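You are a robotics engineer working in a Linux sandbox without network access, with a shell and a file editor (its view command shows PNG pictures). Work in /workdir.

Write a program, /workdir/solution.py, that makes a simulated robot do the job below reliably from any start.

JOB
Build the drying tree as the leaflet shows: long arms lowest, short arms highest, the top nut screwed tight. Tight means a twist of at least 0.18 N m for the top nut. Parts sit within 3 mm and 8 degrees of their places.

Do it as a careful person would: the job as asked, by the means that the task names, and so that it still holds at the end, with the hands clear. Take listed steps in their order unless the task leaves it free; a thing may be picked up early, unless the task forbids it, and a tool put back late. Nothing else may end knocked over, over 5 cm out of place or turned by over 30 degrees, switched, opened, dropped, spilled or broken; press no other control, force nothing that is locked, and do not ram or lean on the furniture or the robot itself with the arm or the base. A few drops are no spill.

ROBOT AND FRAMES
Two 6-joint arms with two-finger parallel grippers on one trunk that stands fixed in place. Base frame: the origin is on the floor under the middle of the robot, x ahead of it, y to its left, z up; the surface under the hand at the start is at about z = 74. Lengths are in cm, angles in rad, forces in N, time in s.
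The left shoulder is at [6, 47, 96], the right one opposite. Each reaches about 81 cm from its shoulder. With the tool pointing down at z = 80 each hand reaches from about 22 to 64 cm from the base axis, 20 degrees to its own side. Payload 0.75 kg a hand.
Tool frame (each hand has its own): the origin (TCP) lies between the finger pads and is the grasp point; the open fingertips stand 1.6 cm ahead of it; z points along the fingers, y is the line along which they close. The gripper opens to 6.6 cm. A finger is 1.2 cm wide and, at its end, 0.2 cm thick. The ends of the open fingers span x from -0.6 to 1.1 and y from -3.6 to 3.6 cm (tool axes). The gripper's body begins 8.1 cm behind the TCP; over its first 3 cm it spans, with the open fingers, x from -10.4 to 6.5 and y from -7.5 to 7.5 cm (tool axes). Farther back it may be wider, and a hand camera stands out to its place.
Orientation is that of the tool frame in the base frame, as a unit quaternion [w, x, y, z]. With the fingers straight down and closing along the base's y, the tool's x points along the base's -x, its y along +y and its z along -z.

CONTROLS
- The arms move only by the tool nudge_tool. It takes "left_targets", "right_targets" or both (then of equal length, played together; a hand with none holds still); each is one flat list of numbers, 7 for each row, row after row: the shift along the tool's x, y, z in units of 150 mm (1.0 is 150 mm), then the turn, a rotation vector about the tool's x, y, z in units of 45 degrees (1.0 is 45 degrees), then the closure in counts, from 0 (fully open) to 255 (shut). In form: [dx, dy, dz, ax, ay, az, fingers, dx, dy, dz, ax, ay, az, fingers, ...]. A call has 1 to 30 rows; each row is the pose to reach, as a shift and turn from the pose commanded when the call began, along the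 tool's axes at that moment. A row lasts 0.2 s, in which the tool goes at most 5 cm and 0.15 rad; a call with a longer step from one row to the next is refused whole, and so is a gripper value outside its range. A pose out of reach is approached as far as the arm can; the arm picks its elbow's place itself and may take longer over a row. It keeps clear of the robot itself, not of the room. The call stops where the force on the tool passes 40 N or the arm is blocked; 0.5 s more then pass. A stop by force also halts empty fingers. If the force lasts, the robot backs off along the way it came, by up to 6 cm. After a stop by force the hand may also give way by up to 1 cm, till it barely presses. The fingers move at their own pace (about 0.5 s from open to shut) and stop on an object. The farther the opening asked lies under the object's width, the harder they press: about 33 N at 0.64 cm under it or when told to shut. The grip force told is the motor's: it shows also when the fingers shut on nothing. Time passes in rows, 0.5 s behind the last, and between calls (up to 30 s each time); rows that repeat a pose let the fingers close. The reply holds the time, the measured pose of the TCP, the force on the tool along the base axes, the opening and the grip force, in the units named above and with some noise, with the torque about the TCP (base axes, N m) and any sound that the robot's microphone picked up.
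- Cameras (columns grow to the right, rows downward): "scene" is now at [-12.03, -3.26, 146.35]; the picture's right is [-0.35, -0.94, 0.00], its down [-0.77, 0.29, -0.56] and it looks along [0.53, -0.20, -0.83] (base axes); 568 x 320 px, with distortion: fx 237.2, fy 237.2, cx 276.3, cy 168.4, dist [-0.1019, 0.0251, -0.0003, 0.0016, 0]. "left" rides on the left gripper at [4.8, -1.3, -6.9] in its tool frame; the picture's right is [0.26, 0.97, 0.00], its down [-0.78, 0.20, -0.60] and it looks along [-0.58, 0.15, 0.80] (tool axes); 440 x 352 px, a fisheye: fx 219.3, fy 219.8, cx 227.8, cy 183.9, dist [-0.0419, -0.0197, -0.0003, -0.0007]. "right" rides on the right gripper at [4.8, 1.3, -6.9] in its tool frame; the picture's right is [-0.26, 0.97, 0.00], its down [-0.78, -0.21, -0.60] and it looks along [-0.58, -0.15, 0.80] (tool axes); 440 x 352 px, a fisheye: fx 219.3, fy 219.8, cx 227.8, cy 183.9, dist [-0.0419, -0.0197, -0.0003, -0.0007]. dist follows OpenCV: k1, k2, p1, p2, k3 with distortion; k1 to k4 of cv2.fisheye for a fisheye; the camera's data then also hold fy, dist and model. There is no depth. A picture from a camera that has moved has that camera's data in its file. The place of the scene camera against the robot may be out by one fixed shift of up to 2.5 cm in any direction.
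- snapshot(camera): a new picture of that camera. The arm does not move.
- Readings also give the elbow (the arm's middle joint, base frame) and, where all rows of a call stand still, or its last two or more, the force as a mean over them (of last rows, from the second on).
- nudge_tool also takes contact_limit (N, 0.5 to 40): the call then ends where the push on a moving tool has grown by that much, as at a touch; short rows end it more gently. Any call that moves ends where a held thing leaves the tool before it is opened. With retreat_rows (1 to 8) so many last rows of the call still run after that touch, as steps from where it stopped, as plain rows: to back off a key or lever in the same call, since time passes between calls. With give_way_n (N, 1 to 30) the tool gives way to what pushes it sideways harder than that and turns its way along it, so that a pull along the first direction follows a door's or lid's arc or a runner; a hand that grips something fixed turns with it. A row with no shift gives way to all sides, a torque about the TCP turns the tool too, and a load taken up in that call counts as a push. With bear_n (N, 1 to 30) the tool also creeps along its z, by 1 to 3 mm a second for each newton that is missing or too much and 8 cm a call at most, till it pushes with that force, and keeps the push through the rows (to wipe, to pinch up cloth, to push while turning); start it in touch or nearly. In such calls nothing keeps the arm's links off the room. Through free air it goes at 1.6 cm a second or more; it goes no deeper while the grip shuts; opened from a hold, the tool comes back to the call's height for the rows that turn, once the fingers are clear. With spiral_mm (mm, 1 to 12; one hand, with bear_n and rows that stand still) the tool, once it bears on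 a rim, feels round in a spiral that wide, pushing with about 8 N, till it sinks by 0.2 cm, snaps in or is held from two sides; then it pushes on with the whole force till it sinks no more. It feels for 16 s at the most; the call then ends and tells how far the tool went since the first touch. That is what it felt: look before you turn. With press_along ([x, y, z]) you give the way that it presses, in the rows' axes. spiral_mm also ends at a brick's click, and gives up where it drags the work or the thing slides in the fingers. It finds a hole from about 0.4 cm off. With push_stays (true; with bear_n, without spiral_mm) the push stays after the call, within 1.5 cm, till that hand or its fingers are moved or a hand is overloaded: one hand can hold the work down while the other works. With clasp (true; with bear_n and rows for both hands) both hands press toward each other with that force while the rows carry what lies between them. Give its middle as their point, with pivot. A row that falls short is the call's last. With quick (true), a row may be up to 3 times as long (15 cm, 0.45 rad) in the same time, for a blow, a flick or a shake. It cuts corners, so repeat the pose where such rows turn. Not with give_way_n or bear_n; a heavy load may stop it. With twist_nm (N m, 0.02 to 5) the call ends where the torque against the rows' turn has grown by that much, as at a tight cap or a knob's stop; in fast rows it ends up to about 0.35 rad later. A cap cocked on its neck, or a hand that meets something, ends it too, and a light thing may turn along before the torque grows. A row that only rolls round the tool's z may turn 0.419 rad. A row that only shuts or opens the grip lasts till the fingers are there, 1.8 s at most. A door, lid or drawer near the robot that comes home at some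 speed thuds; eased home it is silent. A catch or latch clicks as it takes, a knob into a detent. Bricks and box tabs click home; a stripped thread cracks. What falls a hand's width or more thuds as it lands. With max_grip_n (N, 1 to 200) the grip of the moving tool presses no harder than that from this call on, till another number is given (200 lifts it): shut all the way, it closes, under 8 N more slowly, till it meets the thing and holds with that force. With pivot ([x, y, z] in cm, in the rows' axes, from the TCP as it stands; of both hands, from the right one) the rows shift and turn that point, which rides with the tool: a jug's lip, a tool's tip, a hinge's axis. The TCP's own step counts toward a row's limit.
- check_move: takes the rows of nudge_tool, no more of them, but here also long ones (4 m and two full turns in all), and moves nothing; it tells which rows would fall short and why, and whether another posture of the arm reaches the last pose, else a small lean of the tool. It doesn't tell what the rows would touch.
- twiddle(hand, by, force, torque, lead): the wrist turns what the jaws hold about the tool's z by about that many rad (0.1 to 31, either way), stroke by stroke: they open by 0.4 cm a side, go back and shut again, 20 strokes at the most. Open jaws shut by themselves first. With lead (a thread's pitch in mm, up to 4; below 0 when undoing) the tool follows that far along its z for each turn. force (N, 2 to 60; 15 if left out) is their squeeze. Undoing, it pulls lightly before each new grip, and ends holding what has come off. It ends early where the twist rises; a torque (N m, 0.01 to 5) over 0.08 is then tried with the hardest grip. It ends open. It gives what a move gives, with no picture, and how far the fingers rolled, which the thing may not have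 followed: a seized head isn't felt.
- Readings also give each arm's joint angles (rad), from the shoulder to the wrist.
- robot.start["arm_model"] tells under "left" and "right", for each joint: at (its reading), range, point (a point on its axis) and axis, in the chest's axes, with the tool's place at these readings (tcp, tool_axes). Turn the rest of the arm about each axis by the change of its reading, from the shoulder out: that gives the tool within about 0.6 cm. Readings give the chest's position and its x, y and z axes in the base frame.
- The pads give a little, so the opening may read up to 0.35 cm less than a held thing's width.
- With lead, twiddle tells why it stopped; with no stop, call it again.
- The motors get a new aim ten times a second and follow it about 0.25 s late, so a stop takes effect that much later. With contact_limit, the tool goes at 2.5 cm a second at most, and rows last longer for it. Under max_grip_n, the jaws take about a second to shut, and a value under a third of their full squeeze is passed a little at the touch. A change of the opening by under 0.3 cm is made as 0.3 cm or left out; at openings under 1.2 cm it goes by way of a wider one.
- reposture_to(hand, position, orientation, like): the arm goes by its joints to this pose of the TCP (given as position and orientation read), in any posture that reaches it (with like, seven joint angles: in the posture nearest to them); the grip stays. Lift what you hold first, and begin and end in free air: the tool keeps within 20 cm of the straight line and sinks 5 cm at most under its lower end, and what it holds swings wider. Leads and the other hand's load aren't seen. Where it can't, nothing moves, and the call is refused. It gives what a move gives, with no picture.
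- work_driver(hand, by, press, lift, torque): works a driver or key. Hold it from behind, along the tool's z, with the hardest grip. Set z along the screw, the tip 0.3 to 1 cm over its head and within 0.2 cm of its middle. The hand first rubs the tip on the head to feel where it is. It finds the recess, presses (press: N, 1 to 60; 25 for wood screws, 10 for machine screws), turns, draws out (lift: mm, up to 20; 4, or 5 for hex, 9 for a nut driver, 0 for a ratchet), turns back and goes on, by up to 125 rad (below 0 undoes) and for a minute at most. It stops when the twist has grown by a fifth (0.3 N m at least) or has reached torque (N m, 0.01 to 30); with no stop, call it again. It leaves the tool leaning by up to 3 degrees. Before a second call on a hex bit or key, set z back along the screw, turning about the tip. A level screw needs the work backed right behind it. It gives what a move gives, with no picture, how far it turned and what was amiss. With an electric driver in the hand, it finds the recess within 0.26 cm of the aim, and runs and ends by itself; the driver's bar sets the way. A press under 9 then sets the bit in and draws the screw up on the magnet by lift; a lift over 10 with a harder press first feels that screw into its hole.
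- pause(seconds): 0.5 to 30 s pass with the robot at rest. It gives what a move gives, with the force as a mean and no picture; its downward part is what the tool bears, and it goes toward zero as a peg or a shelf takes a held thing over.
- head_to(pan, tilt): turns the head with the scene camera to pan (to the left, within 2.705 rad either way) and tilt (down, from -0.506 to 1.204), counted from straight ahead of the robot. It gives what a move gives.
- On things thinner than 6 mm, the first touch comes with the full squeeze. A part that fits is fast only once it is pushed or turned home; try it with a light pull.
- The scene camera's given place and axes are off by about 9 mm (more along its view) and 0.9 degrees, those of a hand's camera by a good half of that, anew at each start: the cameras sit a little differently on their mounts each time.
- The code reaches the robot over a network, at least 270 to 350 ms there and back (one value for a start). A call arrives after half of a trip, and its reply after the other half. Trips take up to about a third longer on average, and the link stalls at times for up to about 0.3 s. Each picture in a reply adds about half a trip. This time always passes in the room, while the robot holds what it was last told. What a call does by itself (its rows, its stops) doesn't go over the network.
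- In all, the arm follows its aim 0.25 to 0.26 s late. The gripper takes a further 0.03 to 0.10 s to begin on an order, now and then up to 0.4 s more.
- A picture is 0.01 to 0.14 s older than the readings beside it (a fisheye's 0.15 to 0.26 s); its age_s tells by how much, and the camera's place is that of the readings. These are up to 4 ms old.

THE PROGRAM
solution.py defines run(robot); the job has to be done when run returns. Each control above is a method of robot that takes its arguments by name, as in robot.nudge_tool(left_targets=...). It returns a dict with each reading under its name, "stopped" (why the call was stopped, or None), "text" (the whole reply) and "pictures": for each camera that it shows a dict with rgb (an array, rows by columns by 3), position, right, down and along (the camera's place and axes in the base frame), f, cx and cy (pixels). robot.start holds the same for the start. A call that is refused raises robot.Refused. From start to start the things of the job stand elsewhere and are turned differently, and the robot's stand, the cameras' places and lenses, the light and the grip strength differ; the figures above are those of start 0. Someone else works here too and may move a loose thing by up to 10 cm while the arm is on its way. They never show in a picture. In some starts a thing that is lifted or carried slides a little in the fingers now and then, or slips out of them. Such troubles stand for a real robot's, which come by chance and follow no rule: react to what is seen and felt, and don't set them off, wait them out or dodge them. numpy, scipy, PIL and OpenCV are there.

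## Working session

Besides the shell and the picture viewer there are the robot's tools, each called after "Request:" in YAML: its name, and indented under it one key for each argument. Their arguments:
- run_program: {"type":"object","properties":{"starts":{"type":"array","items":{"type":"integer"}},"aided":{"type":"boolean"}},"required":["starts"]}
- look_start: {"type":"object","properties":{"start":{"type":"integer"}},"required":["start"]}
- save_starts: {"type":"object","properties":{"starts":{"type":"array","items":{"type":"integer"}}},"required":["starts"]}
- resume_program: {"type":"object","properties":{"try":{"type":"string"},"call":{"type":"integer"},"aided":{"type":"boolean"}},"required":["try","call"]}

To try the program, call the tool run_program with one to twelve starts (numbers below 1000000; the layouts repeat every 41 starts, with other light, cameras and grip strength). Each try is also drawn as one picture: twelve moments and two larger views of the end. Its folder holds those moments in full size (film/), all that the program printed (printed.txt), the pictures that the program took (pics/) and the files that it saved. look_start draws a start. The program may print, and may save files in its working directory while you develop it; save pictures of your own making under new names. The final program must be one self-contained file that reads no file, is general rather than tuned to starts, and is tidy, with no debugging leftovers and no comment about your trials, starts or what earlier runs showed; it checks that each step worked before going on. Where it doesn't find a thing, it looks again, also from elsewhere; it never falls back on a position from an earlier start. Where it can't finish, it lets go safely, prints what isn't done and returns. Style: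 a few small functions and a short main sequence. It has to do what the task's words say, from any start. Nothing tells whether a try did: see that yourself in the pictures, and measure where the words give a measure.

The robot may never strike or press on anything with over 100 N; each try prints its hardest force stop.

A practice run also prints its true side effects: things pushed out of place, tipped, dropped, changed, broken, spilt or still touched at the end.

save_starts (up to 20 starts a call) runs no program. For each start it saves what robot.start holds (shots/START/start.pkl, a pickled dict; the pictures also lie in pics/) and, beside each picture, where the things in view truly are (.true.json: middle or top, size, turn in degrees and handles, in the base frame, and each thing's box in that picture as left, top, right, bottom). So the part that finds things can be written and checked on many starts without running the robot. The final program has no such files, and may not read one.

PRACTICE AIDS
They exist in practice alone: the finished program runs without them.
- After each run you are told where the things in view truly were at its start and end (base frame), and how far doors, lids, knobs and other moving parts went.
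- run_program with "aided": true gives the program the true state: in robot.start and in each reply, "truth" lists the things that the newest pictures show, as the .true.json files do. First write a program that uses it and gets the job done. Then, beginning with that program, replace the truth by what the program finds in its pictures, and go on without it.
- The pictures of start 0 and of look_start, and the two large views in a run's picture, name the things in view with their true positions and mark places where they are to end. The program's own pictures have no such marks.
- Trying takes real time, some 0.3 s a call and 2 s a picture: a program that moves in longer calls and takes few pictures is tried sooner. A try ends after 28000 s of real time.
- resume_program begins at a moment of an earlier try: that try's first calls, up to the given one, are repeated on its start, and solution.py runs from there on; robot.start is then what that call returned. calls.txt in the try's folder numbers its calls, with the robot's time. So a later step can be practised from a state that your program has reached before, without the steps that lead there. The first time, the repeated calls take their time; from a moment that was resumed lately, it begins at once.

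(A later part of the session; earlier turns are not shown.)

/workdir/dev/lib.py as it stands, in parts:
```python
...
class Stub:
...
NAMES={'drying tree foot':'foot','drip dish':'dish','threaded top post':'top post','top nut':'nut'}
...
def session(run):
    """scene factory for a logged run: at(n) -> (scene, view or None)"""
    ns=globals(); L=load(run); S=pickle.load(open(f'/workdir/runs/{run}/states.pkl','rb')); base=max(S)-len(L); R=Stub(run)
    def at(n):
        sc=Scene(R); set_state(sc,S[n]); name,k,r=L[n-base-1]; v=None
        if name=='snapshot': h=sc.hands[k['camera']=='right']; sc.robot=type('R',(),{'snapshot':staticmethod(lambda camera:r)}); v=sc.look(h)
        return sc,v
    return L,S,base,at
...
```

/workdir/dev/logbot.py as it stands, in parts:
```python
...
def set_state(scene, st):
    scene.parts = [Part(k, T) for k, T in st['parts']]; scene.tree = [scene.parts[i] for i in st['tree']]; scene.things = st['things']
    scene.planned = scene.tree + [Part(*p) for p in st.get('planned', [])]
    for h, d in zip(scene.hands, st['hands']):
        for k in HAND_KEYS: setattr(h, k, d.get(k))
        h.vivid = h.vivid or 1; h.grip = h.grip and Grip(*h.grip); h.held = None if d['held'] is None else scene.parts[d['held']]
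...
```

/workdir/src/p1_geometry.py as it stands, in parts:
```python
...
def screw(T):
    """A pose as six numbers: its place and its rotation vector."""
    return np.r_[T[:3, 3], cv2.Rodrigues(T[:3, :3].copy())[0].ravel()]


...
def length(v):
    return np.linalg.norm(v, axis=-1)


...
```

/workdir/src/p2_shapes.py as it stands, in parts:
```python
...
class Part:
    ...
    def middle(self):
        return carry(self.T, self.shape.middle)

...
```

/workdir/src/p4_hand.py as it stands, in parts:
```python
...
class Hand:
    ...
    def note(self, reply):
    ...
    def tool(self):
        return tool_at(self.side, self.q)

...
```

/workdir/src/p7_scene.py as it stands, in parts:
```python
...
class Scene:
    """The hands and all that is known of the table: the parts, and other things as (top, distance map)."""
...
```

```bash
cd /workdir; cat > tmp/w2.py <<'E'
exec(open('/workdir/dev/lib.py').read())
run,side,a,b=sys.argv[1],sys.argv[2],int(sys.argv[3]),int(sys.argv[4])
L,S,base,at=session(run); sc=Scene(Stub(run)); set_state(sc,S[max(k for k in S if k<=a)]); h=sc.hands[side=='right']
c0=sc.tree[0].T[:2,3]; last={}
print([(p.kind,p.middle.round(1)) for p in sc.tree])
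for i in range(a,b):
    n,kw,r=L[i-base-1]
    if side+'_position' not in r: continue
    h.note(r)
    c=[(t['name'][:6],*t['centre'],int(t['yaw']),t['tilt']) for t in r.get('truth',[]) if length(np.array(t['centre'][:2])-c0)<13]
    print(i,h.tool[:3,3],h.width,[x for x in c if x not in last]); last=c
E
python3 tmp/w2.py 033_start1 left 413 432 | cut -c1-330
```

```text
[('foot', array([30.9, -8.3, 76.8])), ('dish', array([30.9, -8.3, 76. ])), ('post', array([31. , -8.1, 83.1])), ('hub', array([31. , -8.2, 85.6])), ('long arm', array([ 22.1, -14.4,  86.5])), ('long arm', array([ 37. , -17.1,  86.5])), ('long arm', array([39.9, -2.2, 87. ]))]
413 [31.79  9.28 90.19] 1.1 [('drying', 30.9, -8.2, 76.9, 78, 0), ('drip d', 30.9, -8.3, 76.0, -137, 0), ('post', 30.9, -8.3, 83.2, -12, 1), ('long a', 36.9, -17.4, 85.9, -57, 5), ('long a', 21.9, -14.3, 86.4, -147, 3), ('long a', 29.3, 4.6, 92.6, -121, 42), ('long a', 40.0, -2.5, 86.3, 33, 4), ('hub', 31.0, -8.4, 85.5, -147, 2)
414 [29.01 -5.18 96.04] 1.1 [('long a', 25.8, -0.6, 94.4, 122, 2)]
415 [29.08 -5.76 92.97] 1.1 [('long a', 36.9, -17.4, 85.8, -57, 5), ('long a', 21.9, -14.3, 86.3, -147, 4), ('long a', 25.9, -1.2, 91.2, 122, 1), ('hub', 31.0, -8.4, 85.5, -147, 3)]
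417 [24.31 -1.98 90.65] 1.1 [('long a', 36.9, -17.4, 85.9, -57, 5), ('hub', 31.0, -8.4, 85.5, -147, 2)]
419 [33.97 -1.42 93.12] 1.1 [('long a', 30.9, 2.9, 90.3, 123, 10)]
421 [30.14 -5.28 91.86] 1.1 [('post', 30.8, -8.3, 83.2, -12, 1), ('long a', 36.7, -17.4, 86.0, -57, 4), ('long a', 21.7, -14.3, 86.1, -147, 4), ('long a', 26.8, -0.7, 90.2, 123, 2), ('long a', 39.8, -2.5, 86.5, 33, 2), ('hub', 30.8, -8.4, 85.5, -147, 2)]
422 [30.13 -5.51 91.44] 1.1 [('post', 30.8, -8.3, 83.2, -11, 2), ('long a', 36.7, -17.4, 86.0, -56, 5), ('long a', 21.7, -14.4, 86.0, -147, 5), ('long a', 26.8, -0.9, 89.8, 124, 2), ('long a', 39.7, -2.5, 86.7, 34, 2), ('hub', 30.7, -8.4, 85.6, -146, 2)]
423 [30.5  -5.94 91.34] 1.1 [('post', 30.8, -8.4, 83.2, -12, 2), ('long a', 36.7, -17.5, 85.9, -56, 5), ('long a', 27.1, -1.3, 89.5, 124, 0), ('long a', 39.8, -2.6, 86.7, 33, 2), ('hub', 30.8, -8.5, 85.6, -147, 3)]
424 [30.47 -5.7  90.43] 1.1 [('post', 30.7, -8.4, 83.2, -12, 2), ('long a', 36.6, -17.5, 86.1, -56, 4), ('long a', 21.6, -14.4, 86.1, -147, 4), ('long a', 27.1, -1.0, 88.7, 123, 2), ('long a', 39.7, -2.5, 86.6, 34, 2), ('hub', 30.7, -8.4, 85.6, -147, 2)]
425 [30.33 -5.48 90.55] 1.1 [('post', 30.7, -8.3, 83.2, -11, 2), ('long a', 36.5, -17.4, 86.3, -56, 4), ('long a', 21.5, -14.3, 85.9, -147, 5), ('long a', 26.9, -0.9, 88.9, 124, 4), ('long a', 39.6, -2.5, 86.8, 33, 0), ('hub', 30.6, -8.4, 85.5, -147, 2)]
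426 [30.27 -5.37 90.64] 1.1 [('long a', 36.5, -17.4, 86.2, -56, 4), ('long a', 21.6, -14.4, 85.9, -147, 5), ('long a', 26.8, -0.8, 89.0, 124, 5), ('long a', 39.6, -2.5, 86.8, 34, 1), ('hub', 30.6, -8.4, 85.6, -146, 3)]
427 [30.36 -5.35 90.65] 1.1 [('post', 30.7, -8.3, 83.2, -12, 2), ('long a', 36.5, -17.5, 86.1, -56, 4), ('long a', 26.8, -0.8, 89.1, 124, 7), ('hub', 30.6, -8.4, 85.6, -147, 3)]
428 [30.65 -5.63 90.51] 1.1 [('post', 30.8, -8.4, 83.2, -11, 2), ('long a', 36.7, -17.5, 86.0, -56, 4), ('long a', 21.7, -14.4, 86.2, -147, 4), ('long a', 27.1, -1.1, 89.0, 124, 8), ('long a', 39.7, -2.5, 86.5, 34, 3), ('hub', 30.7, -8.4, 85.6, -146, 2)]
429 [30.52 -5.38 90.85] 1.1 [('post', 30.7, -8.4, 83.2, -12, 2), ('long a', 36.5, -17.5, 86.1, -56, 5), ('long a', 21.6, -14.4, 85.9, -147, 5), ('long a', 27.0, -0.8, 89.4, 124, 10), ('long a', 39.6, -2.5, 86.7, 33, 1), ('hub', 30.6, -8.4, 85.6, -147, 3)]
430 [30.77 -5.5  90.53] 1.1 [('post', 30.8, -8.4, 83.2, -11, 2), ('long a', 36.7, -17.5, 86.0, -57, 4), ('long a', 21.7, -14.4, 86.2, -147, 4), ('long a', 27.2, -0.9, 89.0, 124, 11), ('long a', 39.8, -2.6, 86.4, 33, 3), ('hub', 30.7, -8.5, 85.6, -147, 2)]
431 [30.69 -5.39 90.64] 1.1 [('post', 30.7, -8.4, 83.2, -12, 2), ('long a', 36.5, -17.5, 86.1, -57, 4), ('long a', 21.5, -14.3, 86.0, -147, 5), ('long a', 27.0, -0.9, 89.2, 124, 13), ('long a', 39.7, -2.5, 86.6, 33, 2), ('hub', 30.6, -8.4, 85.6, -147, 2)]
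```

```bash
cd /workdir; cat > dev/tr.sh <<'E'
#!/bin/bash
awk -F'[][|]' -v a=$2 -v b=$3 '$2>=a && $2<=b' /workdir/runs/$1/trace.txt | sed -E 's/\|[0-9]+s\|[0-9]+c\] +/] /; s/  +/ /g' | cut -c1-${4:-170}
E
chmod +x dev/tr.sh; dev/tr.sh 033_start5 385 470 260; echo ...; dev/tr.sh 033_start5 470 800 200 | grep -v "near\|base moved"; python3 dev/slips.py 033_start5 | grep post
```

```text
[400] thread False pecks 12 [[0.13, -0.09, 0.03], [0.09, -0.15, 0.02], [0.24, -0.12, 0.03], [-0.01, -0.04, 0.01], [0.02, -0.4, 0.02], [0.25, 0.02, 0.03], [-0.05, -0.16, -0.01], [0.25, -0.32, 0.01], [0.09, 0.07, 0.03], [-0.03, -0.35, -0.03], [0.25, -0.07, 0.01]
[406] hold SLID True pad [ 0.36 0.01 -0.44] turn [ 0.3 -18.4 -0. ] w 1.11
[410] hold True pad [ 0.02 -0. -0.18] turn [-0.1 -0.7 -0. ] w 1.11
[411] lined up right tilt 21 room 0.40
[411] base moved [ 0.08 0.11 -0.17] [-0.7 -2.7 1.7] tilt [-3.2 -1.4]
[414] thread True pecks 1 [[-0.07, -0.04, -0.65], [-0.24, -0.05, -1.13]]
[420] slid [-0.51 0.21 -0.24] [ 0.3 0.2 -0.3] F [-0.6 2.4 2.4]
[424] height left 0.58 share 0.29 views 1
[431] height left -0.08 share 0.18 views 3
[431] TROUBLE Lost: the post has not stayed on the tree <build add_part put_on push_home>
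...
[521] looked again, missing {'post': 1}
[521] take post@61,-19 right tilt 11 w1.2 fit at [-0. -0. 8.9]
[530] taken pad off [-0. -0.1 0.08] turn [ 0. -0.2 -0. ] w 1.11
[536] hold True pad [-0.02 -0.04 0.05] turn [-0.2 -0.6 -0. ] w 1.11
[540] hold True pad [0. 0. 0.01] turn [-0. 0.2 0. ] w 1.11
[542] lined up right tilt 12 room 0.71
[574] thread False pecks 12 [[-0.1, -0.06, 0.01], [-0.15, -0.04, 0.0], [0.05, -0.13, 0.02], [-0.32, 0.12, 0.01], [-0.1, -0.15, 0.02], [0.01, 0.05, 0.0], [-0.48, -0.07, 0.2], [-0.03, -0.18, 0.21], [-0.
[579] hold True pad [0.02 0.02 0.08] turn [ 0.4 -1.1 0.1] w 1.11
[583] hold True pad [-0. -0. 0.04] turn [0.1 0.4 0. ] w 1.11
[584] lined up right tilt 12 room 0.64
[608] thread False pecks 12 [[0.02, 0.08, -0.08], [0.0, 0.05, -0.08], [0.18, 0.1, 0.02], [-0.08, 0.11, 0.02], [0.0, -0.14, 0.04], [0.07, 0.04, -0.06], [-0.15, 0.07, 0.02], [0.19, -0.01, 0.02], [0.02, 
[613] hold True pad [ 0.01 -0.08 0.19] turn [-0.2 0.8 -0.1] w 1.11
[617] hold True pad [-0.01 0.08 -0.19] turn [-0. -1.2 0. ] w 1.11
[618] lined up right tilt 13 room 0.64
[642] thread False pecks 12 [[0.01, 0.1, -0.14], [-0.01, 0.11, -0.14], [0.16, 0.11, 0.0], [0.0, 0.07, -0.11], [0.11, 0.01, -0.01], [0.16, 0.13, -0.03], [-0.08, 0.05, -0.03], [0.16, 0.06, -0.01], [0.11
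[647] hold True pad [ 0. -0. -0.01] turn [-0. -0.1 -0. ] w 1.11
[651] hold True pad [-0. 0.02 -0.04] turn [ 0. -0.2 0. ] w 1.11
[652] lined up right tilt 13 room 0.65
[677] thread False pecks 12 [[0.07, 0.08, -0.14], [0.09, 0.19, 0.01], [0.04, 0.07, -0.13], [-0.07, 0.21, 0.03], [0.01, 0.09, -0.14], [0.15, 0.33, 0.02], [-0.25, 0.21, 0.04], [0.16, 0.07, -0.01], [-0.0
[678] TROUBLE Trouble: the post does not go onto the foot <build add_part>
[679] hold True pad [-0. -0. -0.01] turn [-0.1 -0.1 -0. ] w 1.11
[683] hold SLID True pad [-0. 0.14 0.3 ] turn [ 0. -7.1 0. ] w 1.11
[688] put post@56,-20
[752] looked again, missing {'post': 1}
[752] take post@56,-20 right tilt 0 w1.2 fit at [0. 0. 8.9]
[761] taken pad off [ 0. 0.04 -0.08] turn [0. 0. 0.] w 1.11
[767] hold True pad [-0.01 0.1 -0.18] turn [ 0.3 -0.1 -0. ] w 1.11
[771] hold True pad [-0. -0.01 0.01] turn [ 0.1 -0. 0. ] w 1.11
[772] lined up right tilt 1 room 0.51
```

```bash
cd /workdir; dev/tr.sh 033_start8 1040 1080 200;  echo; dev/tr.sh 033_start4 270 305 300; echo; dev/tr.sh 033_start0 1000 1150 | grep -v "near"
```

```text
[1042] handover True (221 grips)
[1046] hold SLID True pad [1.13 0.02 0.54] turn [ 0. 3.9 -0.1] w 1.09
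[1052] hold True pad [ 0.09 -0.01 -0.3 ] turn [ 0.1 1.5 -0. ] w 1.09
[1054] lined up right tilt 3 room 0.31
[1054] base moved [ 0.12 -0.06 -0.06] [ 0.3 -0.6 0.1] tilt [ 1.1 -0.1]
[1073] thread True pecks 8 [[-0.17, -0.1, 0.02], [-0.08, -0.04, 0.01], [-0.02, -0.06, 0.02], [-0.18, 0.01, 0.0], [-0.12, -0.2, 0.01], [0.06, 0.12, -0.01], [-0.34, -0.12, 0.05], [-0.04, -0.2, -0.88], [
[1074] slid [ 0.26 -0.25 0.03] [-0.1 -0.1 0.6] F [1.71 4.51 7.45]
[1078] height left 0.36 share 0.72 views 1
[1078] height left 0.36 share 0.72 views 1
[1078] take short arm@25,-12 right tilt 13 w1.2 fit at [0.5 0. 0.8]
[1079] TROUBLE NoWay: no free way for the right hand <build add_part put_on push_home take travel route>

[272] hold True pad [-0.01 0.03 -0.01] turn [-0. 1.7 0. ] w 1.1
[276] hold True pad [ 0.01 -0. -0.02] turn [ 0.3 -1.2 -0.1] w 1.1
[277] lined up right tilt 11 room 0.35
[277] base moved [-0.02 0.18 0.06] [ 0.2 -0.2 -0.2] tilt [-0.1 0.1]
[302] thread False pecks 12 [[-0.04, -0.01, -0.15], [-0.08, 0.02, -0.34], [0.28, 0.08, 0.14], [-0.12, 0.14, 0.16], [-0.05, -0.07, -0.02], [0.17, 0.2, 0.14], [-0.09, -0.01, -0.52], [-0.12, -0.02, -0.58], [0.31, 0.03, 0.12], [0.07, 0.23, 0.11], [-0.14, -0.08, -0.27], [0.43, 0.21, 0.08], [-0.22, 0.18, 
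[302] TROUBLE Trouble: a move of the right hand was refused: row 1 steps farther than a row can; nothing moved <build add_part put_on glide shift play>
[303] hold True pad [-0. -0. -0.02] turn [-0.4 1.9 0.1] w 1.1

[1006] taken pad off [-0.13 0. 0.07] turn [ 0. -2.5 0. ] w 1.08
[1013] hold False pad [-0. 0. -0.] turn [0. 0. 0.] w 1.08
[1017] hold False pad [-0. 0. -0.] turn [0. 0. 0.] w 1.08
[1018] lined up left tilt 47 room 0.15
[1018] base moved [-0. -0.47 0.35] [ 1.1 -0.3 0.6] tilt [ 1.7 -0.2]
[1021] thread True pecks 1 [[-0.08, -0.01, -1.1], [-0.17, 0.11, -1.72]]
[1021] slid [-0.17 0.11 0.08] [-0.8 -3.1 -0.6] F [-2. 5. 0.8]
[1025] height left -0.27 share 0.83 views 1
[1029] height left -0.13 share 0.79 views 3
[1029] 20 short arm
[1032] take short arm@52,-47(up -0.0) right tilt 0 w1.2 - at [8.8 0.3 0.6]
[1043] taken pad off [-0.11 0.04 0. ] turn [0. 0.7 0. ] w 1.08
[1045] hold True pad [-0.03 -0.05 0.01] turn [-0. 0.2 0.2] w 1.08
[1045] handover False (97 grips)
[1046] hold True pad [-0. 0.01 0. ] turn [-0. -0.1 -0.1] w 1.08
[1049] hold True pad [-0. 0.02 0.01] turn [ 0. -0.1 -0.1] w 1.08
[1055] put short arm@53,-46(up 0.0)
[1055] take short arm@53,-46(up 0.0) right tilt 0 w1.2 - at [3. 0.2 0.6]
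[1064] taken pad off [0.03 0.03 0. ] turn [0. 0.6 0. ] w 1.08
[1066] hold True pad [ 0.04 -0.07 -0.01] turn [ 0. 0.3 -0.1] w 1.08
[1066] handover False (97 grips)
[1067] hold True pad [-0. 0.01 -0. ] turn [0. 0.1 0. ] w 1.08
[1069] hold True pad [-0.01 0.01 0. ] turn [ 0. -0.2 0. ] w 1.08
[1074] put short arm@52,-49(up 0.0)
[1074] take short arm@52,-49(up 0.0) right tilt 0 w1.2 - at [3. 0.2 0.6]
[1083] taken pad off [0.03 0.05 0. ] turn [-0. -0.2 0. ] w 1.08
[1085] hold True pad [ 0.02 -0.09 0.01] turn [ 0. 1. -0.] w 1.08
[1085] handover False (97 grips)
[1086] hold True pad [-0.03 -0.01 -0. ] turn [ 0. -0.3 0. ] w 1.08
[1090] hold True pad [-0.03 -0. 0. ] turn [-0. -0.5 0. ] w 1.08
[1095] put short arm@53,-49(up 0.0)
[1095] take short arm@53,-49(up 0.0) right tilt 0 w1.2 - at [5.5 0.3 0.6]
[1104] taken pad off [ 0.12 -0.04 0. ] turn [0. 0.4 0. ] w 1.08
[1106] hold True pad [-0.07 0.06 -0.02] turn [ 0. -0.4 -0. ] w 1.08
[1106] handover False (97 grips)
[1107] hold True pad [-0. -0.01 0. ] turn [ 0. -0.1 -0. ] w 1.08
[1110] hold True pad [-0. -0.04 0.01] turn [-0. -0.1 0. ] w 1.08
[1115] put short arm@54,-48(up 0.0)
[1115] take short arm@54,-48(up 0.0) right tilt 0 w1.2 - at [8.8 0.3 0.6]
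[1123] taken pad off [-0.02 -0.1 0. ] turn [ 0. -0.1 0. ] w 1.08
[1125] hold True pad [ 0.01 0.04 -0. ] turn [ 0. 1.1 -0. ] w 1.08
[1133] take short arm@30,21(up 0.4) left tilt 37 w1.2 - at [ 5.5 -0.2 0.6]
[1142] taken pad off [ 0.03 -0.41 0. ] turn [ 0. 2.5 -0. ] w 1.1
[1149] handover True (97 grips)
[1149] TROUBLE Trouble: the short arm cannot be taken so that it can be fitted <build add_part fetch>
[1150] hold True pad [-0.09 0.3 -0.01] turn [-0.3 4.3 0.7] w 1.08
```

```bash
cd /workdir; dev/tr.sh 033_start5 255 400 150 | head -40; cat > tmp/w3.py <<'E'
exec(open('/workdir/dev/lib.py').read())
run,side,kind,a,b=sys.argv[1],sys.argv[2],sys.argv[3],int(sys.argv[4]),int(sys.argv[5])
L,S,base,at=session(run); sc=Scene(Stub(run)); last=None
for i in range(a,b):
    set_state(sc,S[max(k for k in S if k<=i)]); h=sc.hands[side=='right']
    n,kw,r=L[i-base-1]
    if side+'_position' not in r: continue
    h.note(r); T=h.tool
    c=sorted([t for t in r.get('truth',[]) if NAMES.get(t['name'],t['name'])==kind],key=lambda t:length(np.array(t['centre'])-T[:3,3]))
    f=[t for t in r.get('truth',[]) if 'foot' in t['name']]
    now=c and (c[0]['centre'],c[0]['yaw'],c[0]['tilt'])
    if now and (not last or length(np.array(now[0])-last[0])>.45 or abs(now[2]-last[2])>2):
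        last=now; P=h.held; print(i,'tool',T[:3,3].round(1),'est',P and (P.middle.round(1),np.degrees(np.arctan2(P.T[1,0],P.T[0,0])).round(),np.degrees(P.T[:2,2]).round()),'true',now,f and (f[0]['centre'][:2],f[0]['yaw']),'foot est',sc.tree[0].T[:2,3].round(1),np.degrees(screw(sc.tree[0].T)[5]).round())
E
python3 tmp/w3.py 033_start5 right post 255 440 | sed 's/np.float64//g; s/array//g'
```

```text
[257] hold True pad [-0.11 -0.05 0.04] turn [0.3 0.1 0.2] w 3.43
[258] lined up left tilt 18 room 0.41
[258] base moved [0. 0. 0.] [0. 0. 0.] tilt [ 0.1 -0.1]
[261] thread True pecks 1 [[-0.19, -0.04, -1.04], [-0.28, -0.18, -1.78]]
[289] thread True pecks 8 [[0.13, 0.12, -0.01], [0.16, 0.14, -0.0], [0.23, 0.16, -0.02], [0.08, 0.19, -0.03], [0.11, 0.01, -0.05], [0.24, 0.23, 0.0], 
[290] slid [ 0.26 -0.06 -0.01] [ 0.4 -0.4 -0.3] F [-3.04 6.91 3.68]
[294] height left -0.05 share 0.69 views 1
[294] 3 post
[297] take post@49,-29 right tilt 0 w1.2 fit at [0. 0. 8.9]
[301] near post [-0. 0.05 0.02] [ 0. -0.2 0.1] share 0.76
[303] near post [ 0.01 0.01 -0.03] [ 0. 0.1 -0.1] share 0.79
[306] taken pad off [0.03 0. 0.02] turn [ 0. -0.2 0. ] w 1.11
[313] hold True pad [-0.15 -0. 0.14] turn [ 0.2 1.2 -0. ] w 1.11
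[317] hold True pad [ 0.04 0.01 -0.05] turn [-0.1 -0.9 -0. ] w 1.11
[318] lined up right tilt 0 room 0.79
[318] base moved [ 0.08 -0.05 0.04] [-0.1 -0.2 3.5] tilt [-0.1 -0.1]
[359] thread False pecks 12 [[0.0, 0.01, -0.01], [0.04, -0.18, -0.06], [0.12, -0.08, 0.01], [-0.03, -0.06, -0.02], [0.04, -0.26, -0.06], [0.17, 0.13, 
[364] hold True pad [-0.03 0.01 -0.07] turn [-0.5 -0. 0. ] w 1.11
[368] hold True pad [ 0.01 -0.01 -0. ] turn [-0. -0.1 0.1] w 1.11
[369] lined up right tilt 2 room 0.81
[369] base moved [-0.02 -0. -0.03] [-0. -0.6 2.4] tilt [-0.7 -0.4]
[400] thread False pecks 12 [[0.13, -0.09, 0.03], [0.09, -0.15, 0.02], [0.24, -0.12, 0.03], [-0.01, -0.04, 0.01], [0.02, -0.4, 0.02], [0.25, 0.02, 0.0
255 tool [ 31.7 -59.9  99.3] est None true ([48.3, -28.5, 80.1], -85.0, 0) ([30.5, -8.0], 55.0) foot est [31.  -8.1] 30.0
307 tool [ 48.8 -28.9  87. ] est None true ([48.1, -28.7, 83.2], -85.0, 1) ([30.5, -7.9], 55.0) foot est [31.  -8.1] 30.0
308 tool [ 48.8 -28.9  92. ] est None true ([48.1, -28.7, 88.2], -85.0, 1) ([30.5, -7.9], 55.0) foot est [31.  -8.1] 30.0
309 tool [ 46.  -36.2 114.8] est None true ([45.7, -32.3, 113.1], 179.0, 60) ([30.5, -7.9], 55.0) foot est [31.  -8.1] 30.0
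310 tool [ 40.4 -19.6 101.5] est None true ([39.0, -17.9, 97.9], -73.0, 27) ([30.5, -7.9], 55.0) foot est [31.  -8.1] 30.0
311 tool [30.5 -8.  93.1] est None true ([30.4, -7.9, 89.0], 30.0, 1) ([30.5, -7.9], 55.0) foot est [31.  -8.1] 30.0
312 tool [30.6 -8.  91.6] est None true ([30.5, -7.8, 87.6], 30.0, 0) ([30.5, -7.9], 55.0) foot est [31.  -8.1] 30.0
314 tool [25.8 -6.  91.1] est (([26.2, -6.1, 87.4]), (165.0), ([-0.,  0.])) true ([25.7, -5.8, 87.1], 30.0, 1) ([30.5, -7.9], 55.0) foot est [31.  -8.1] 30.0
316 tool [ 26.9 -13.   92.4] est (([ 27.2, -13. ,  88.5]), (165.0), ([-1., -0.])) true ([26.7, -12.8, 88.4], 30.0, 0) ([30.5, -7.9], 55.0) foot est [31.  -8.1] 30.0
318 tool [30.8 -7.9 91.4] est (([31.1, -8. , 87.5]), (168.0), ([-1.,  0.])) true ([30.6, -7.7, 87.4], 33.0, 0) ([30.5, -7.9], 55.0) foot est [31.  -8.1] 30.0
319 tool [30.8 -8.  90.5] est (([31.1, -8.1, 86.6]), (169.0), ([-1., -0.])) true ([30.6, -7.8, 86.5], 34.0, 0) ([30.5, -7.9], 55.0) foot est [31.  -8.1] 30.0
320 tool [30.8 -8.  89.9] est (([31.1, -8.1, 86. ]), (168.0), ([-1.,  0.])) true ([30.6, -7.9, 86.0], 33.0, 1) ([30.5, -7.9], 55.0) foot est [31.  -8.1] 30.0
332 tool [31.  -7.6 90.3] est (([31.3, -7.7, 86.3]), (168.0), ([-0.,  1.])) true ([30.8, -7.5, 86.3], 33.0, 2) ([30.5, -7.9], 55.0) foot est [31.  -8.1] 30.0
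334 tool [30.9 -7.8 90. ] est (([31.1, -8. , 86.1]), (168.0), ([1., 2.])) true ([30.6, -7.8, 86.0], 33.0, 4) ([30.5, -7.9], 55.0) foot est [31.  -8.1] 30.0
337 tool [31.2 -7.5 90.3] est (([31.5, -7.7, 86.4]), (168.0), ([0., 2.])) true ([31.0, -7.4, 86.3], 33.0, 4) ([30.5, -7.9], 55.0) foot est [31.  -8.1] 30.0
343 tool [31.1 -7.7 90. ] est (([31.3, -8. , 86.1]), (168.0), ([2., 4.])) true ([30.8, -7.7, 86.0], 33.0, 6) ([30.5, -7.9], 55.0) foot est [31.  -8.1] 30.0
345 tool [31.2 -7.6 90.5] est (([31.3, -7.9, 86.5]), (168.0), ([1., 3.])) true ([30.9, -7.6, 86.5], 33.0, 5) ([30.5, -7.9], 55.0) foot est [31.  -8.1] 30.0
346 tool [31.2 -7.5 89.9] est (([31.4, -7.8, 86. ]), (168.0), ([2., 4.])) true ([30.9, -7.6, 86.0], 33.0, 6) ([30.5, -7.9], 55.0) foot est [31.  -8.1] 30.0
347 tool [31.4 -7.2 90.1] est (([31.6, -7.5, 86.1]), (168.0), ([1., 3.])) true ([31.1, -7.2, 86.1], 33.0, 5) ([30.5, -7.9], 55.0) foot est [31.  -8.1] 30.0
355 tool [31.2 -7.  89.9] est (([31.3, -7.4, 86. ]), (168.0), ([3., 5.])) true ([30.8, -7.2, 86.0], 32.0, 8) ([30.5, -7.9], 55.0) foot est [31.  -8.1] 30.0
358 tool [31.5 -7.2 90.4] est (([31.6, -7.6, 86.5]), (168.0), ([2., 5.])) true ([31.1, -7.3, 86.5], 33.0, 7) ([30.5, -7.9], 55.0) foot est [31.  -8.1] 30.0
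359 tool [31.5 -7.1 89.9] est (([31.6, -7.5, 86. ]), (168.0), ([3., 6.])) true ([31.1, -7.3, 86.0], 32.0, 8) ([30.5, -7.9], 55.0) foot est [31.  -8.1] 30.0
360 tool [31.5 -7.1 90.6] est (([31.5, -7.6, 86.7]), (168.0), ([3., 6.])) true ([31.1, -7.3, 86.7], 32.0, 9) ([30.5, -7.9], 55.0) foot est [31.  -8.1] 30.0
361 tool [31.5 -7.1 92.5] est (([31.6, -7.6, 88.6]), (167.0), ([3., 6.])) true ([31.1, -7.3, 88.6], 32.0, 9) ([30.5, -7.9], 55.0) foot est [31.  -8.1] 30.0
362 tool [30.8 -8.1 93.6] est (([31.2, -8.2, 89.7]), (168.0), ([-1.,  0.])) true ([30.7, -7.9, 89.6], 33.0, 2) ([30.5, -7.9], 55.0) foot est [31.  -8.1] 30.0
363 tool [30.9 -8.  91.9] est (([31.2, -8. , 88. ]), (168.0), ([-1., -1.])) true ([30.7, -7.8, 87.9], 33.0, 1) ([30.5, -7.9], 55.0) foot est [31.  -8.1] 30.0
365 tool [29.6 -5.5 91.4] est (([29.9, -5.5, 87.5]), (168.0), ([-0., -1.])) true ([29.4, -5.3, 87.4], 33.0, 1) ([30.5, -7.9], 55.0) foot est [31.1 -8.1] 33.0
367 tool [ 26.8 -11.4  92.4] est (([ 27.1, -11.5,  88.7]), (168.0), ([-0., -0.])) true ([26.7, -11.3, 88.5], 33.0, 1) ([30.5, -7.9], 55.0) foot est [31.1 -8.1] 33.0
369 tool [30.6 -8.2 91.3] est (([31. , -8.1, 87.5]), (171.0), ([-1., -1.])) true ([30.5, -7.9, 87.4], 36.0, 1) ([30.5, -7.9], 55.0) foot est [31.1 -8.1] 33.0
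370 tool [30.5 -8.1 90.4] est (([30.8, -8.1, 86.6]), (171.0), ([-0., -0.])) true ([30.4, -7.9, 86.4], 36.0, 0) ([30.5, -7.9], 55.0) foot est [31.1 -8.1] 33.0
373 tool [30.6 -7.9 89.9] est (([30.9, -7.9, 86.1]), (170.0), ([-0.,  0.])) true ([30.5, -7.7, 85.9], 35.0, 1) ([30.5, -7.9], 55.0) foot est [31.1 -8.1] 33.0
375 tool [30.7 -7.9 90.4] est (([31. , -8. , 86.7]), (170.0), ([-0.,  0.])) true ([30.5, -7.7, 86.5], 35.0, 1) ([30.5, -7.9], 55.0) foot est [31.1 -8.1] 33.0
376 tool [30.6 -7.8 89.9] est (([30.9, -7.9, 86.1]), (171.0), ([0., 1.])) true ([30.4, -7.7, 86.0], 36.0, 2) ([30.5, -7.9], 55.0) foot est [31.1 -8.1] 33.0
378 tool [30.8 -7.9 90.4] est (([31.1, -7.9, 86.6]), (171.0), ([-0.,  1.])) true ([30.6, -7.7, 86.5], 36.0, 1) ([30.5, -7.9], 55.0) foot est [31.1 -8.1] 33.0
379 tool [30.8 -7.8 89.9] est (([31.1, -7.9, 86.1]), (170.0), ([0., 1.])) true ([30.6, -7.7, 86.0], 35.0, 2) ([30.5, -7.9], 55.0) foot est [31.1 -8.1] 33.0
381 tool [30.8 -7.6 90.4] est (([31.1, -7.7, 86.6]), (171.0), ([0., 0.])) true ([30.6, -7.4, 86.5], 36.0, 1) ([30.5, -7.9], 55.0) foot est [31.1 -8.1] 33.0
382 tool [30.8 -7.5 89.9] est (([31.1, -7.6, 86.1]), (170.0), ([0., 1.])) true ([30.7, -7.4, 85.9], 35.0, 2) ([30.5, -7.9], 55.0) foot est [31.1 -8.1] 33.0
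383 tool [30.7 -7.8 90.2] est (([31. , -7.9, 86.4]), (170.0), ([1., 1.])) true ([30.5, -7.7, 86.3], 36.0, 2) ([30.5, -7.9], 55.0) foot est [31.1 -8.1] 33.0
386 tool [31.  -7.5 89.8] est (([31.2, -7.7, 86.1]), (170.0), ([1., 2.])) true ([30.8, -7.5, 85.9], 35.0, 3) ([30.5, -7.9], 55.0) foot est [31.1 -8.1] 33.0
388 tool [30.8 -7.6 90.2] est (([31. , -7.7, 86.4]), (170.0), ([1., 2.])) true ([30.5, -7.5, 86.3], 35.0, 3) ([30.5, -7.9], 55.0) foot est [31.1 -8.1] 33.0
394 tool [31.1 -7.2 89.8] est (([31.3, -7.4, 86. ]), (170.0), ([1., 3.])) true ([30.8, -7.2, 85.9], 35.0, 5) ([30.5, -7.9], 55.0) foot est [31.1 -8.1] 33.0
396 tool [30.9 -7.4 90.1] est (([31. , -7.7, 86.3]), (170.0), ([2., 4.])) true ([30.6, -7.5, 86.2], 36.0, 5) ([30.5, -7.9], 55.0) foot est [31.1 -8.1] 33.0
400 tool [31.2 -7.2 89.8] est (([31.4, -7.6, 86.1]), (170.0), ([2., 5.])) true ([31.0, -7.3, 86.0], 35.0, 6) ([30.5, -7.9], 55.0) foot est [31.1 -8.1] 33.0
401 tool [31.3 -7.2 90.7] est (([31.4, -7.6, 86.9]), (170.0), ([2., 5.])) true ([31.0, -7.3, 86.8], 35.0, 6) ([30.5, -7.9], 55.0) foot est [31.1 -8.1] 33.0
402 tool [31.2 -7.2 92.6] est (([31.3, -7.6, 88.9]), (170.0), ([2., 5.])) true ([30.9, -7.2, 88.7], 35.0, 6) ([30.5, -7.9], 55.0) foot est [31.1 -8.1] 33.0
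403 tool [31.  -7.6 93.4] est (([30.7, -7.8, 89.6]), (35.0), ([1., 1.])) true ([30.1, -7.5, 89.4], -99.0, 2) ([30.5, -7.9], 55.0) foot est [31.1 -8.1] 33.0
405 tool [30.7 -8.4 91.8] est (([30.8, -8.1, 88. ]), (-99.0), ([-1., -1.])) true ([30.3, -7.8, 87.9], 126.0, 1) ([30.5, -7.9], 55.0) foot est [31.1 -8.1] 33.0
407 tool [ 34.4 -13.1  91.7] est (([ 34.5, -12.8,  88. ]), (-99.0), ([-0., -1.])) true ([34.0, -12.4, 87.9], 126.0, 0) ([30.5, -7.9], 55.0) foot est [31.1 -8.1] 36.0
409 tool [ 25.9 -12.9  91.4] est (([ 25.9, -13. ,  88.1]), (-99.0), ([ 2., 17.])) true ([25.5, -12.4, 87.5], 126.0, 1) ([30.5, -7.9], 55.0) foot est [31.1 -8.1] 36.0
411 tool [30.2 -9.5 90.2] est (([30.5, -8.4, 87.1]), (-98.0), ([-3., -2.])) true ([30.2, -7.8, 86.6], 129.0, 20) ([30.5, -7.9], 55.0) foot est [31.1 -8.1] 36.0
412 tool [30.  -9.2 89.3] est (([30.3, -8.1, 86.2]), (-97.0), ([-3., -2.])) true ([29.9, -7.5, 85.8], 130.0, 20) ([30.5, -7.9], 55.0) foot est [31.1 -8.1] 36.0
413 tool [30.2 -9.1 88.2] est (([30.5, -8. , 85.1]), (-98.0), ([-3., -1.])) true ([30.1, -7.5, 84.7], 129.0, 20) ([30.5, -7.9], 55.0) foot est [31.1 -8.1] 36.0
414 tool [30.2 -8.9 87.7] est (([30.5, -7.8, 84.6]), (-98.0), ([-3., -1.])) true ([30.1, -7.3, 84.2], 129.0, 20) ([30.5, -7.9], 55.0) foot est [31.1 -8.1] 36.0
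415 tool [30.3 -8.9 87.2] est (([30.6, -7.8, 84.1]), (-98.0), ([-4., -2.])) true ([30.2, -7.2, 83.7], 130.0, 21) ([30.5, -7.9], 55.0) foot est [31.1 -8.1] 36.0
417 tool [30.4 -8.7 86.4] est (([30.7, -7.6, 83.3]), (-97.0), ([-3., -2.])) true ([30.3, -7.0, 82.9], 130.0, 21) ([30.5, -7.9], 55.0) foot est [31.1 -8.1] 36.0
420 tool [30.5 -8.8 85.8] est (([30.8, -7.7, 82.7]), (-98.0), ([-4., -2.])) true ([30.5, -7.0, 82.4], 130.0, 24) ([30.5, -7.9], 55.0) foot est [31.1 -8.1] 36.0
422 tool [30.6 -8.7 85.9] est (([30.9, -7.6, 82.8]), (-98.0), ([-4., -2.])) true ([35.1, -9.0, 77.1], 37.0, 88) ([30.5, -7.9], 55.0) foot est [31.1 -8.1] 36.0
435 tool [ 31.9 -59.6  99.3] est None true ([60.2, -18.7, 80.1], -66.0, 0) ([30.5, -7.9], 55.0) foot est [31.1 -8. ] 37.0
```

```bash
cd /workdir; python3 tmp/w1.py 033_start4 right 277 303 | sed -n '1p;2p;8p;14p;20,30p' | cut -c1-170
```

```text
277 [ 1.16  0.86  0.76 -0.04  1.33  0.19] part [30.8   7.67 80.01] up [1. 1.] gain [2. 2. 1.] F [ 5. 12. -0.] ([30.8, 7.9, 86.1], 0)
278 [ 1.16  0.86  0.76 -0.04  1.32  0.19] part [30.68  7.84 80.19] up [1. 1.] gain [2. 2. 1.] F [ 4.  8. -2.] ([30.7, 8.0, 86.3], 0)
284 [ 1.16  0.9   0.66 -0.03  1.39  0.19] part [30.77  8.09 80.9 ] up [1. 2.] gain [2. 2. 1.] F [ 3.  7. -1.] ([30.9, 8.4, 87.0], 0)
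290 [ 1.16  0.95  0.55 -0.03  1.47  0.19] part [30.87  7.98 80.99] up [2. 3.] gain [2. 2. 1.] F [ 5. 13.  0.] ([31.0, 8.4, 87.1], 2)
296 [ 1.15  1.04  0.41 -0.02  1.55  0.19] part [30.68  8.02 79.87] up [3. 4.] gain [2. 2. 1.] F [2. 7. 8.] ([31.0, 8.6, 85.9], 4)
297 [ 1.15  1.05  0.35 -0.03  1.6   0.18] part [31.03  7.95 80.97] up [2. 4.] gain [2. 2. 1.] F [ 5. 10. -1.] ([31.2, 8.6, 87.0], 3)
298 [ 1.15  1.09  0.33 -0.03  1.61  0.19] part [30.82  7.67 79.49] up [3. 5.] gain [2. 2. 1.] F [-3. -5. -0.] ([31.1, 8.5, 85.5], 4)
299 [ 1.15  1.12  0.2  -0.03  1.67  0.18] part [31.07  8.48 81.69] up [2. 3.] gain [2. 2. 1.] F [-0. -3.  1.] ([31.3, 9.0, 87.8], 2)
300 [ 1.15  1.1   0.28 -0.03  1.61  0.19] part [30.9   8.31 79.84] up [3. 4.] gain [2. 2. 1.] F [1. 4. 6.] ([31.2, 9.0, 85.9], 3)
301 [ 1.15  1.09  0.27 -0.02  1.65  0.18] part [30.66  8.09 81.43] up [3. 4.] gain [2. 2. 1.] F [ 1. -0. -2.] ([31.0, 8.7, 87.5], 3)
302 [ 1.15  1.14  0.21 -0.02  1.68  0.19] part [30.56  7.75 79.9 ] up [4. 5.] gain [2. 2. 1.] F [-0. -1.  1.] ([30.9, 8.5, 86.0], 5)
```

```bash
cd /workdir; python3 dev/slips.py 033_start0 033_start3 033_start4 033_start5 033_start6 033_start8 033_start10 | sed 's/033_start/s/' | awk '{print}' | cut -c1-110 | head -90
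```

```text
s0 285 left long arm moved [ 0.3 -0.6 -0.3] tilt 2 42 since 42 travel 28
s0 286 left long arm moved [-0.1  0.6  0.3] tilt 42 1 since 45 travel 22
s0 458 left long arm moved [0.4 0.4 0.1] tilt 1 4 since 10 travel 36
s0 459 left long arm moved [-0.6  0.  -0.2] tilt 4 27 since 15 travel 21
s0 460 left long arm moved [0.6 0.1 0.1] tilt 27 23 since 20 travel 10
s0 461 left long arm moved [-0.2 -0.5  0. ] tilt 23 43 since 25 travel 16
s0 600 left medium arm moved [-0.1 -0.4 -0.3] tilt 90 111 since 9 travel 46
s0 601 left medium arm moved [0.1 0.8 0.4] tilt 111 36 since 15 travel 58
s0 737 left medium arm moved [ 0.4 -0.1 -0.1] tilt 87 108 since 14 travel 16
s0 738 left medium arm moved [-0.5  0.4  0.1] tilt 108 111 since 18 travel 34
s0 739 left medium arm moved [-0.2 -0.5 -0.3] tilt 111 32 since 22 travel 16
s0 911 left long arm moved [-0.6  0.1  3.1] tilt 3 3 since 2 travel 3
s0 913 left long arm moved [-2.9 -0.4 10.4] tilt 3 3 since 8 travel 11
s0 914 left long arm moved [-10.4  94.    2.6] tilt 3 3 since 13 travel 53
s0 915 left long arm moved [  5.6 -42.6  -4. ] tilt 3 3 since 18 travel 51
s0 955 left long arm moved [28.4 -9.7 -9.6] tilt 3 3 since 30 travel 20
s0 956 left long arm moved [-29.1   6.5   4.6] tilt 3 3 since 35 travel 26
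s0 1007 left long arm moved [-2.7 -0.2  2. ] tilt 3 3 since 2 travel 3
s0 1008 left long arm moved [-8.  -0.2  7.3] tilt 3 3 since 4 travel 11
s0 1009 left long arm moved [-11.2   4.2  -1.7] tilt 3 3 since 10 travel 33
s0 1010 left long arm moved [-37.   -7.5 -26.9] tilt 3 3 since 15 travel 52
s0 1011 left long arm moved [25.5 35.5 33.2] tilt 3 3 since 18 travel 37
s0 1012 left long arm moved [-0.4  0.4 -1.8] tilt 3 3 since 20 travel 1
s0 1014 left long arm moved [ 1.6 -5.2 -0.1] tilt 3 3 since 23 travel 5
s0 1016 left long arm moved [3.  5.1 3.4] tilt 3 3 since 25 travel 7
s0 1018 left long arm moved [-4.7  0.1 -3.2] tilt 3 3 since 28 travel 6
s0 1019 left long arm moved [ 0.4  0.  -0.7] tilt 3 3 since 30 travel 1
s0 1020 left long arm moved [ 1.6  0.2 -0.2] tilt 3 3 since 32 travel 2
s0 1021 left long arm moved [ 0.6 -0.  -0.2] tilt 3 2 since 35 travel 1
s0 1151 left long arm moved [ -1.9 -17.2  -6.2] tilt 3 3 since 32 travel 14
s0 1152 left long arm moved [ 15.1  16.6 -11.1] tilt 3 3 since 36 travel 13
s0 1153 left long arm moved [  5.8   0.1 -11.4] tilt 3 3 since 39 travel 13
s0 1155 left long arm moved [ 1.2 -0.1 -2.9] tilt 3 3 since 41 travel 3
s0 1156 left long arm moved [ 0.3  0.  -0.5] tilt 3 3 since 43 travel 0
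s0 1236 left long arm moved [-0.   0.1  2.9] tilt 3 3 since 2 travel 3
s0 1238 left long arm moved [-0.1 -0.2 13.2] tilt 3 3 since 8 travel 13
s0 1239 left long arm moved [ 49.5 -15.9   1.9] tilt 3 3 since 13 travel 7
s0 1240 left long arm moved [-20.5  59.   -0.8] tilt 3 3 since 18 travel 7
s0 1241 left long arm moved [-39.3 -13.1 -12.2] tilt 3 3 since 23 travel 57
s0 1242 left long arm moved [12.5 -2.7 10.3] tilt 3 3 since 27 travel 26
s0 385 right long arm moved [-0.1  0.4 -0.2] tilt 40 91 since 18 travel 17
s0 662 right medium arm moved [ 0.5  0.1 -0.2] tilt 1 42 since 15 travel 57
s0 875 right long arm moved [-0.1 -0.   3.5] tilt 3 3 since 2 travel 3
s0 876 right long arm moved [-0.2  0.1 10.3] tilt 3 3 since 4 travel 10
s0 877 right long arm moved [ 15.9 -12.7  18.9] tilt 3 3 since 8 travel 33
s0 878 right long arm moved [-6.  -4.2  0. ] tilt 3 3 since 10 travel 7
s0 880 right long arm moved [ 2.2 -4.   0.1] tilt 3 3 since 13 travel 5
s0 882 right long arm moved [ 9.8  0.1 -0.8] tilt 3 3 since 16 travel 11
s0 884 right long arm moved [ 1.2 -6.7 -0.5] tilt 3 3 since 19 travel 7
s0 885 right long arm moved [-0.   0.2 -1.5] tilt 3 3 since 20 travel 1
s0 886 right long arm moved [-0.3  0.1  0.7] tilt 3 3 since 22 travel 1
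s0 887 right long arm moved [ 0.   0.1 -1.2] tilt 3 3 since 25 travel 1
s0 889 right long arm moved [ 0.2 -0.4 -0.7] tilt 3 3 since 29 travel 1
s0 974 right long arm moved [0.7 0.6 2.2] tilt 3 3 since 16 travel 2
s0 975 right long arm moved [11.1 17.3 -1.4] tilt 3 3 since 19 travel 18
s0 976 right long arm moved [ -4.1 -14.2  17.6] tilt 3 3 since 22 travel 29
s0 977 right long arm moved [-0.4 -0.4 -4.1] tilt 3 3 since 24 travel 4
s0 979 right long arm moved [1.  6.2 0.7] tilt 3 3 since 27 travel 7
s0 981 right long arm moved [ 2.5 -9.7 -1.9] tilt 3 3 since 30 travel 11
s0 983 right long arm moved [-3.2  3.5  1. ] tilt 3 3 since 33 travel 5
s0 985 right long arm moved [-0.4  0.2 -1.1] tilt 3 3 since 36 travel 1
s0 986 right long arm moved [-0.1  0.2 -0.6] tilt 3 3 since 39 travel 0
s0 987 right long arm moved [ 0.3 -0.3 -0.6] tilt 3 3 since 40 travel 1
s0 1044 right long arm moved [ 0.1 -0.2  3.6] tilt 3 3 since 2 travel 3
s0 1047 right long arm moved [46.  31.1 -1.2] tilt 3 3 since 19 travel 3
s0 1048 right long arm moved [ 30.9 -38.8  -0.3] tilt 3 3 since 24 travel 3
s0 1050 right long arm moved [ 0.1 -0.2 -1.9] tilt 3 3 since 26 travel 2
s0 1051 right long arm moved [-0.  -0.  -0.8] tilt 3 3 since 28 travel 1
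s0 1052 right long arm moved [0.  0.5 0. ] tilt 3 3 since 29 travel 1
s0 1065 right long arm moved [ 0.1 -0.   3. ] tilt 3 3 since 2 travel 3
s0 1068 right long arm moved [ 3.3 26.  -0.4] tilt 3 3 since 17 travel 3
s0 1070 right long arm moved [ 0.2  0.3 -2.3] tilt 3 3 since 19 travel 2
s0 1071 right long arm moved [-0.1 -0.1 -1.1] tilt 3 3 since 21 travel 1
s0 1084 right long arm moved [0.  0.3 3. ] tilt 3 3 since 2 travel 3
s0 1087 right long arm moved [ 6.3 54.9 18.3] tilt 3 3 since 18 travel 20
s0 1088 right long arm moved [-67.7  -3.5  14.6] tilt 3 3 since 22 travel 17
s0 1089 right long arm moved [ -1.5   0.8 -33.5] tilt 3 3 since 26 travel 38
s0 1091 right long arm moved [ 0.4  0.4 -2.6] tilt 3 3 since 28 travel 2
s0 1105 right long arm moved [0.1 0.3 3.1] tilt 3 3 since 2 travel 3
s0 1108 right long arm moved [-19.2  48.2   0.6] tilt 3 3 since 18 travel 1
s0 1109 right long arm moved [-61.8 -24.2  -0.8] tilt 3 3 since 22 travel 1
s0 1111 right long arm moved [ 0.2  0.3 -2.4] tilt 3 3 since 25 travel 3
s0 1112 right long arm moved [ 0.  -0.  -0.6] tilt 3 3 since 26 travel 1
s0 1124 right long arm moved [0.  0.2 3.2] tilt 3 3 since 2 travel 3
s0 1126 right long arm moved [ 0.  -0.1 13.2] tilt 3 3 since 14 travel 13
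s0 1127 right long arm moved [41.9 12.1  8.7] tilt 3 3 since 19 travel 16
s0 1128 right long arm moved [18.7 -0.6 -2.3] tilt 3 3 since 23 travel 15
s0 1129 right long arm moved [-13.9   3.8  13.9] tilt 3 3 since 27 travel 10
s0 1130 right long arm moved [ -7.3 -20.5   7.3] tilt 3 3 since 30 travel 12
s0 1131 right long arm moved [  2.1 -11.6 -13. ] tilt 3 3 since 34 travel 23Traceback (most recent call last):
  File "/workdir/dev/slips.py", line 28, in <module>
    for run in sys.argv[1:]: slips(run)
                             ~~~~~^^^^^
  File "/workdir/dev/slips.py", line 25, in slips
    if prev and length(c[0][1]-prev[1])>.45 and prev[0]!='foot': print(run,i,side,prev[0],'moved',(c[0][1]-prev[1]).round(1),'tilt',prev[2],c[0][2],'since',round(r['clock']-t0),'travel',round(length(T[:3,3]-pT[:3,3])))
                                                                 ~~~~~^^^^^^^^^^^^^^^^^^^^^^^^^^^^^^^^^^^^^^^^^^^^^^^^^^^^^^^^^^^^^^^^^^^^^^^^^^^^^^^^^^^^^^^^^^^^^^^^^^^^^^^^^^^^^^^^^^^^^^^^^^^^^^^^^^^^^^^^^^^^^^^^^^^^
BrokenPipeError: [Errno 32] Broken pipe
```

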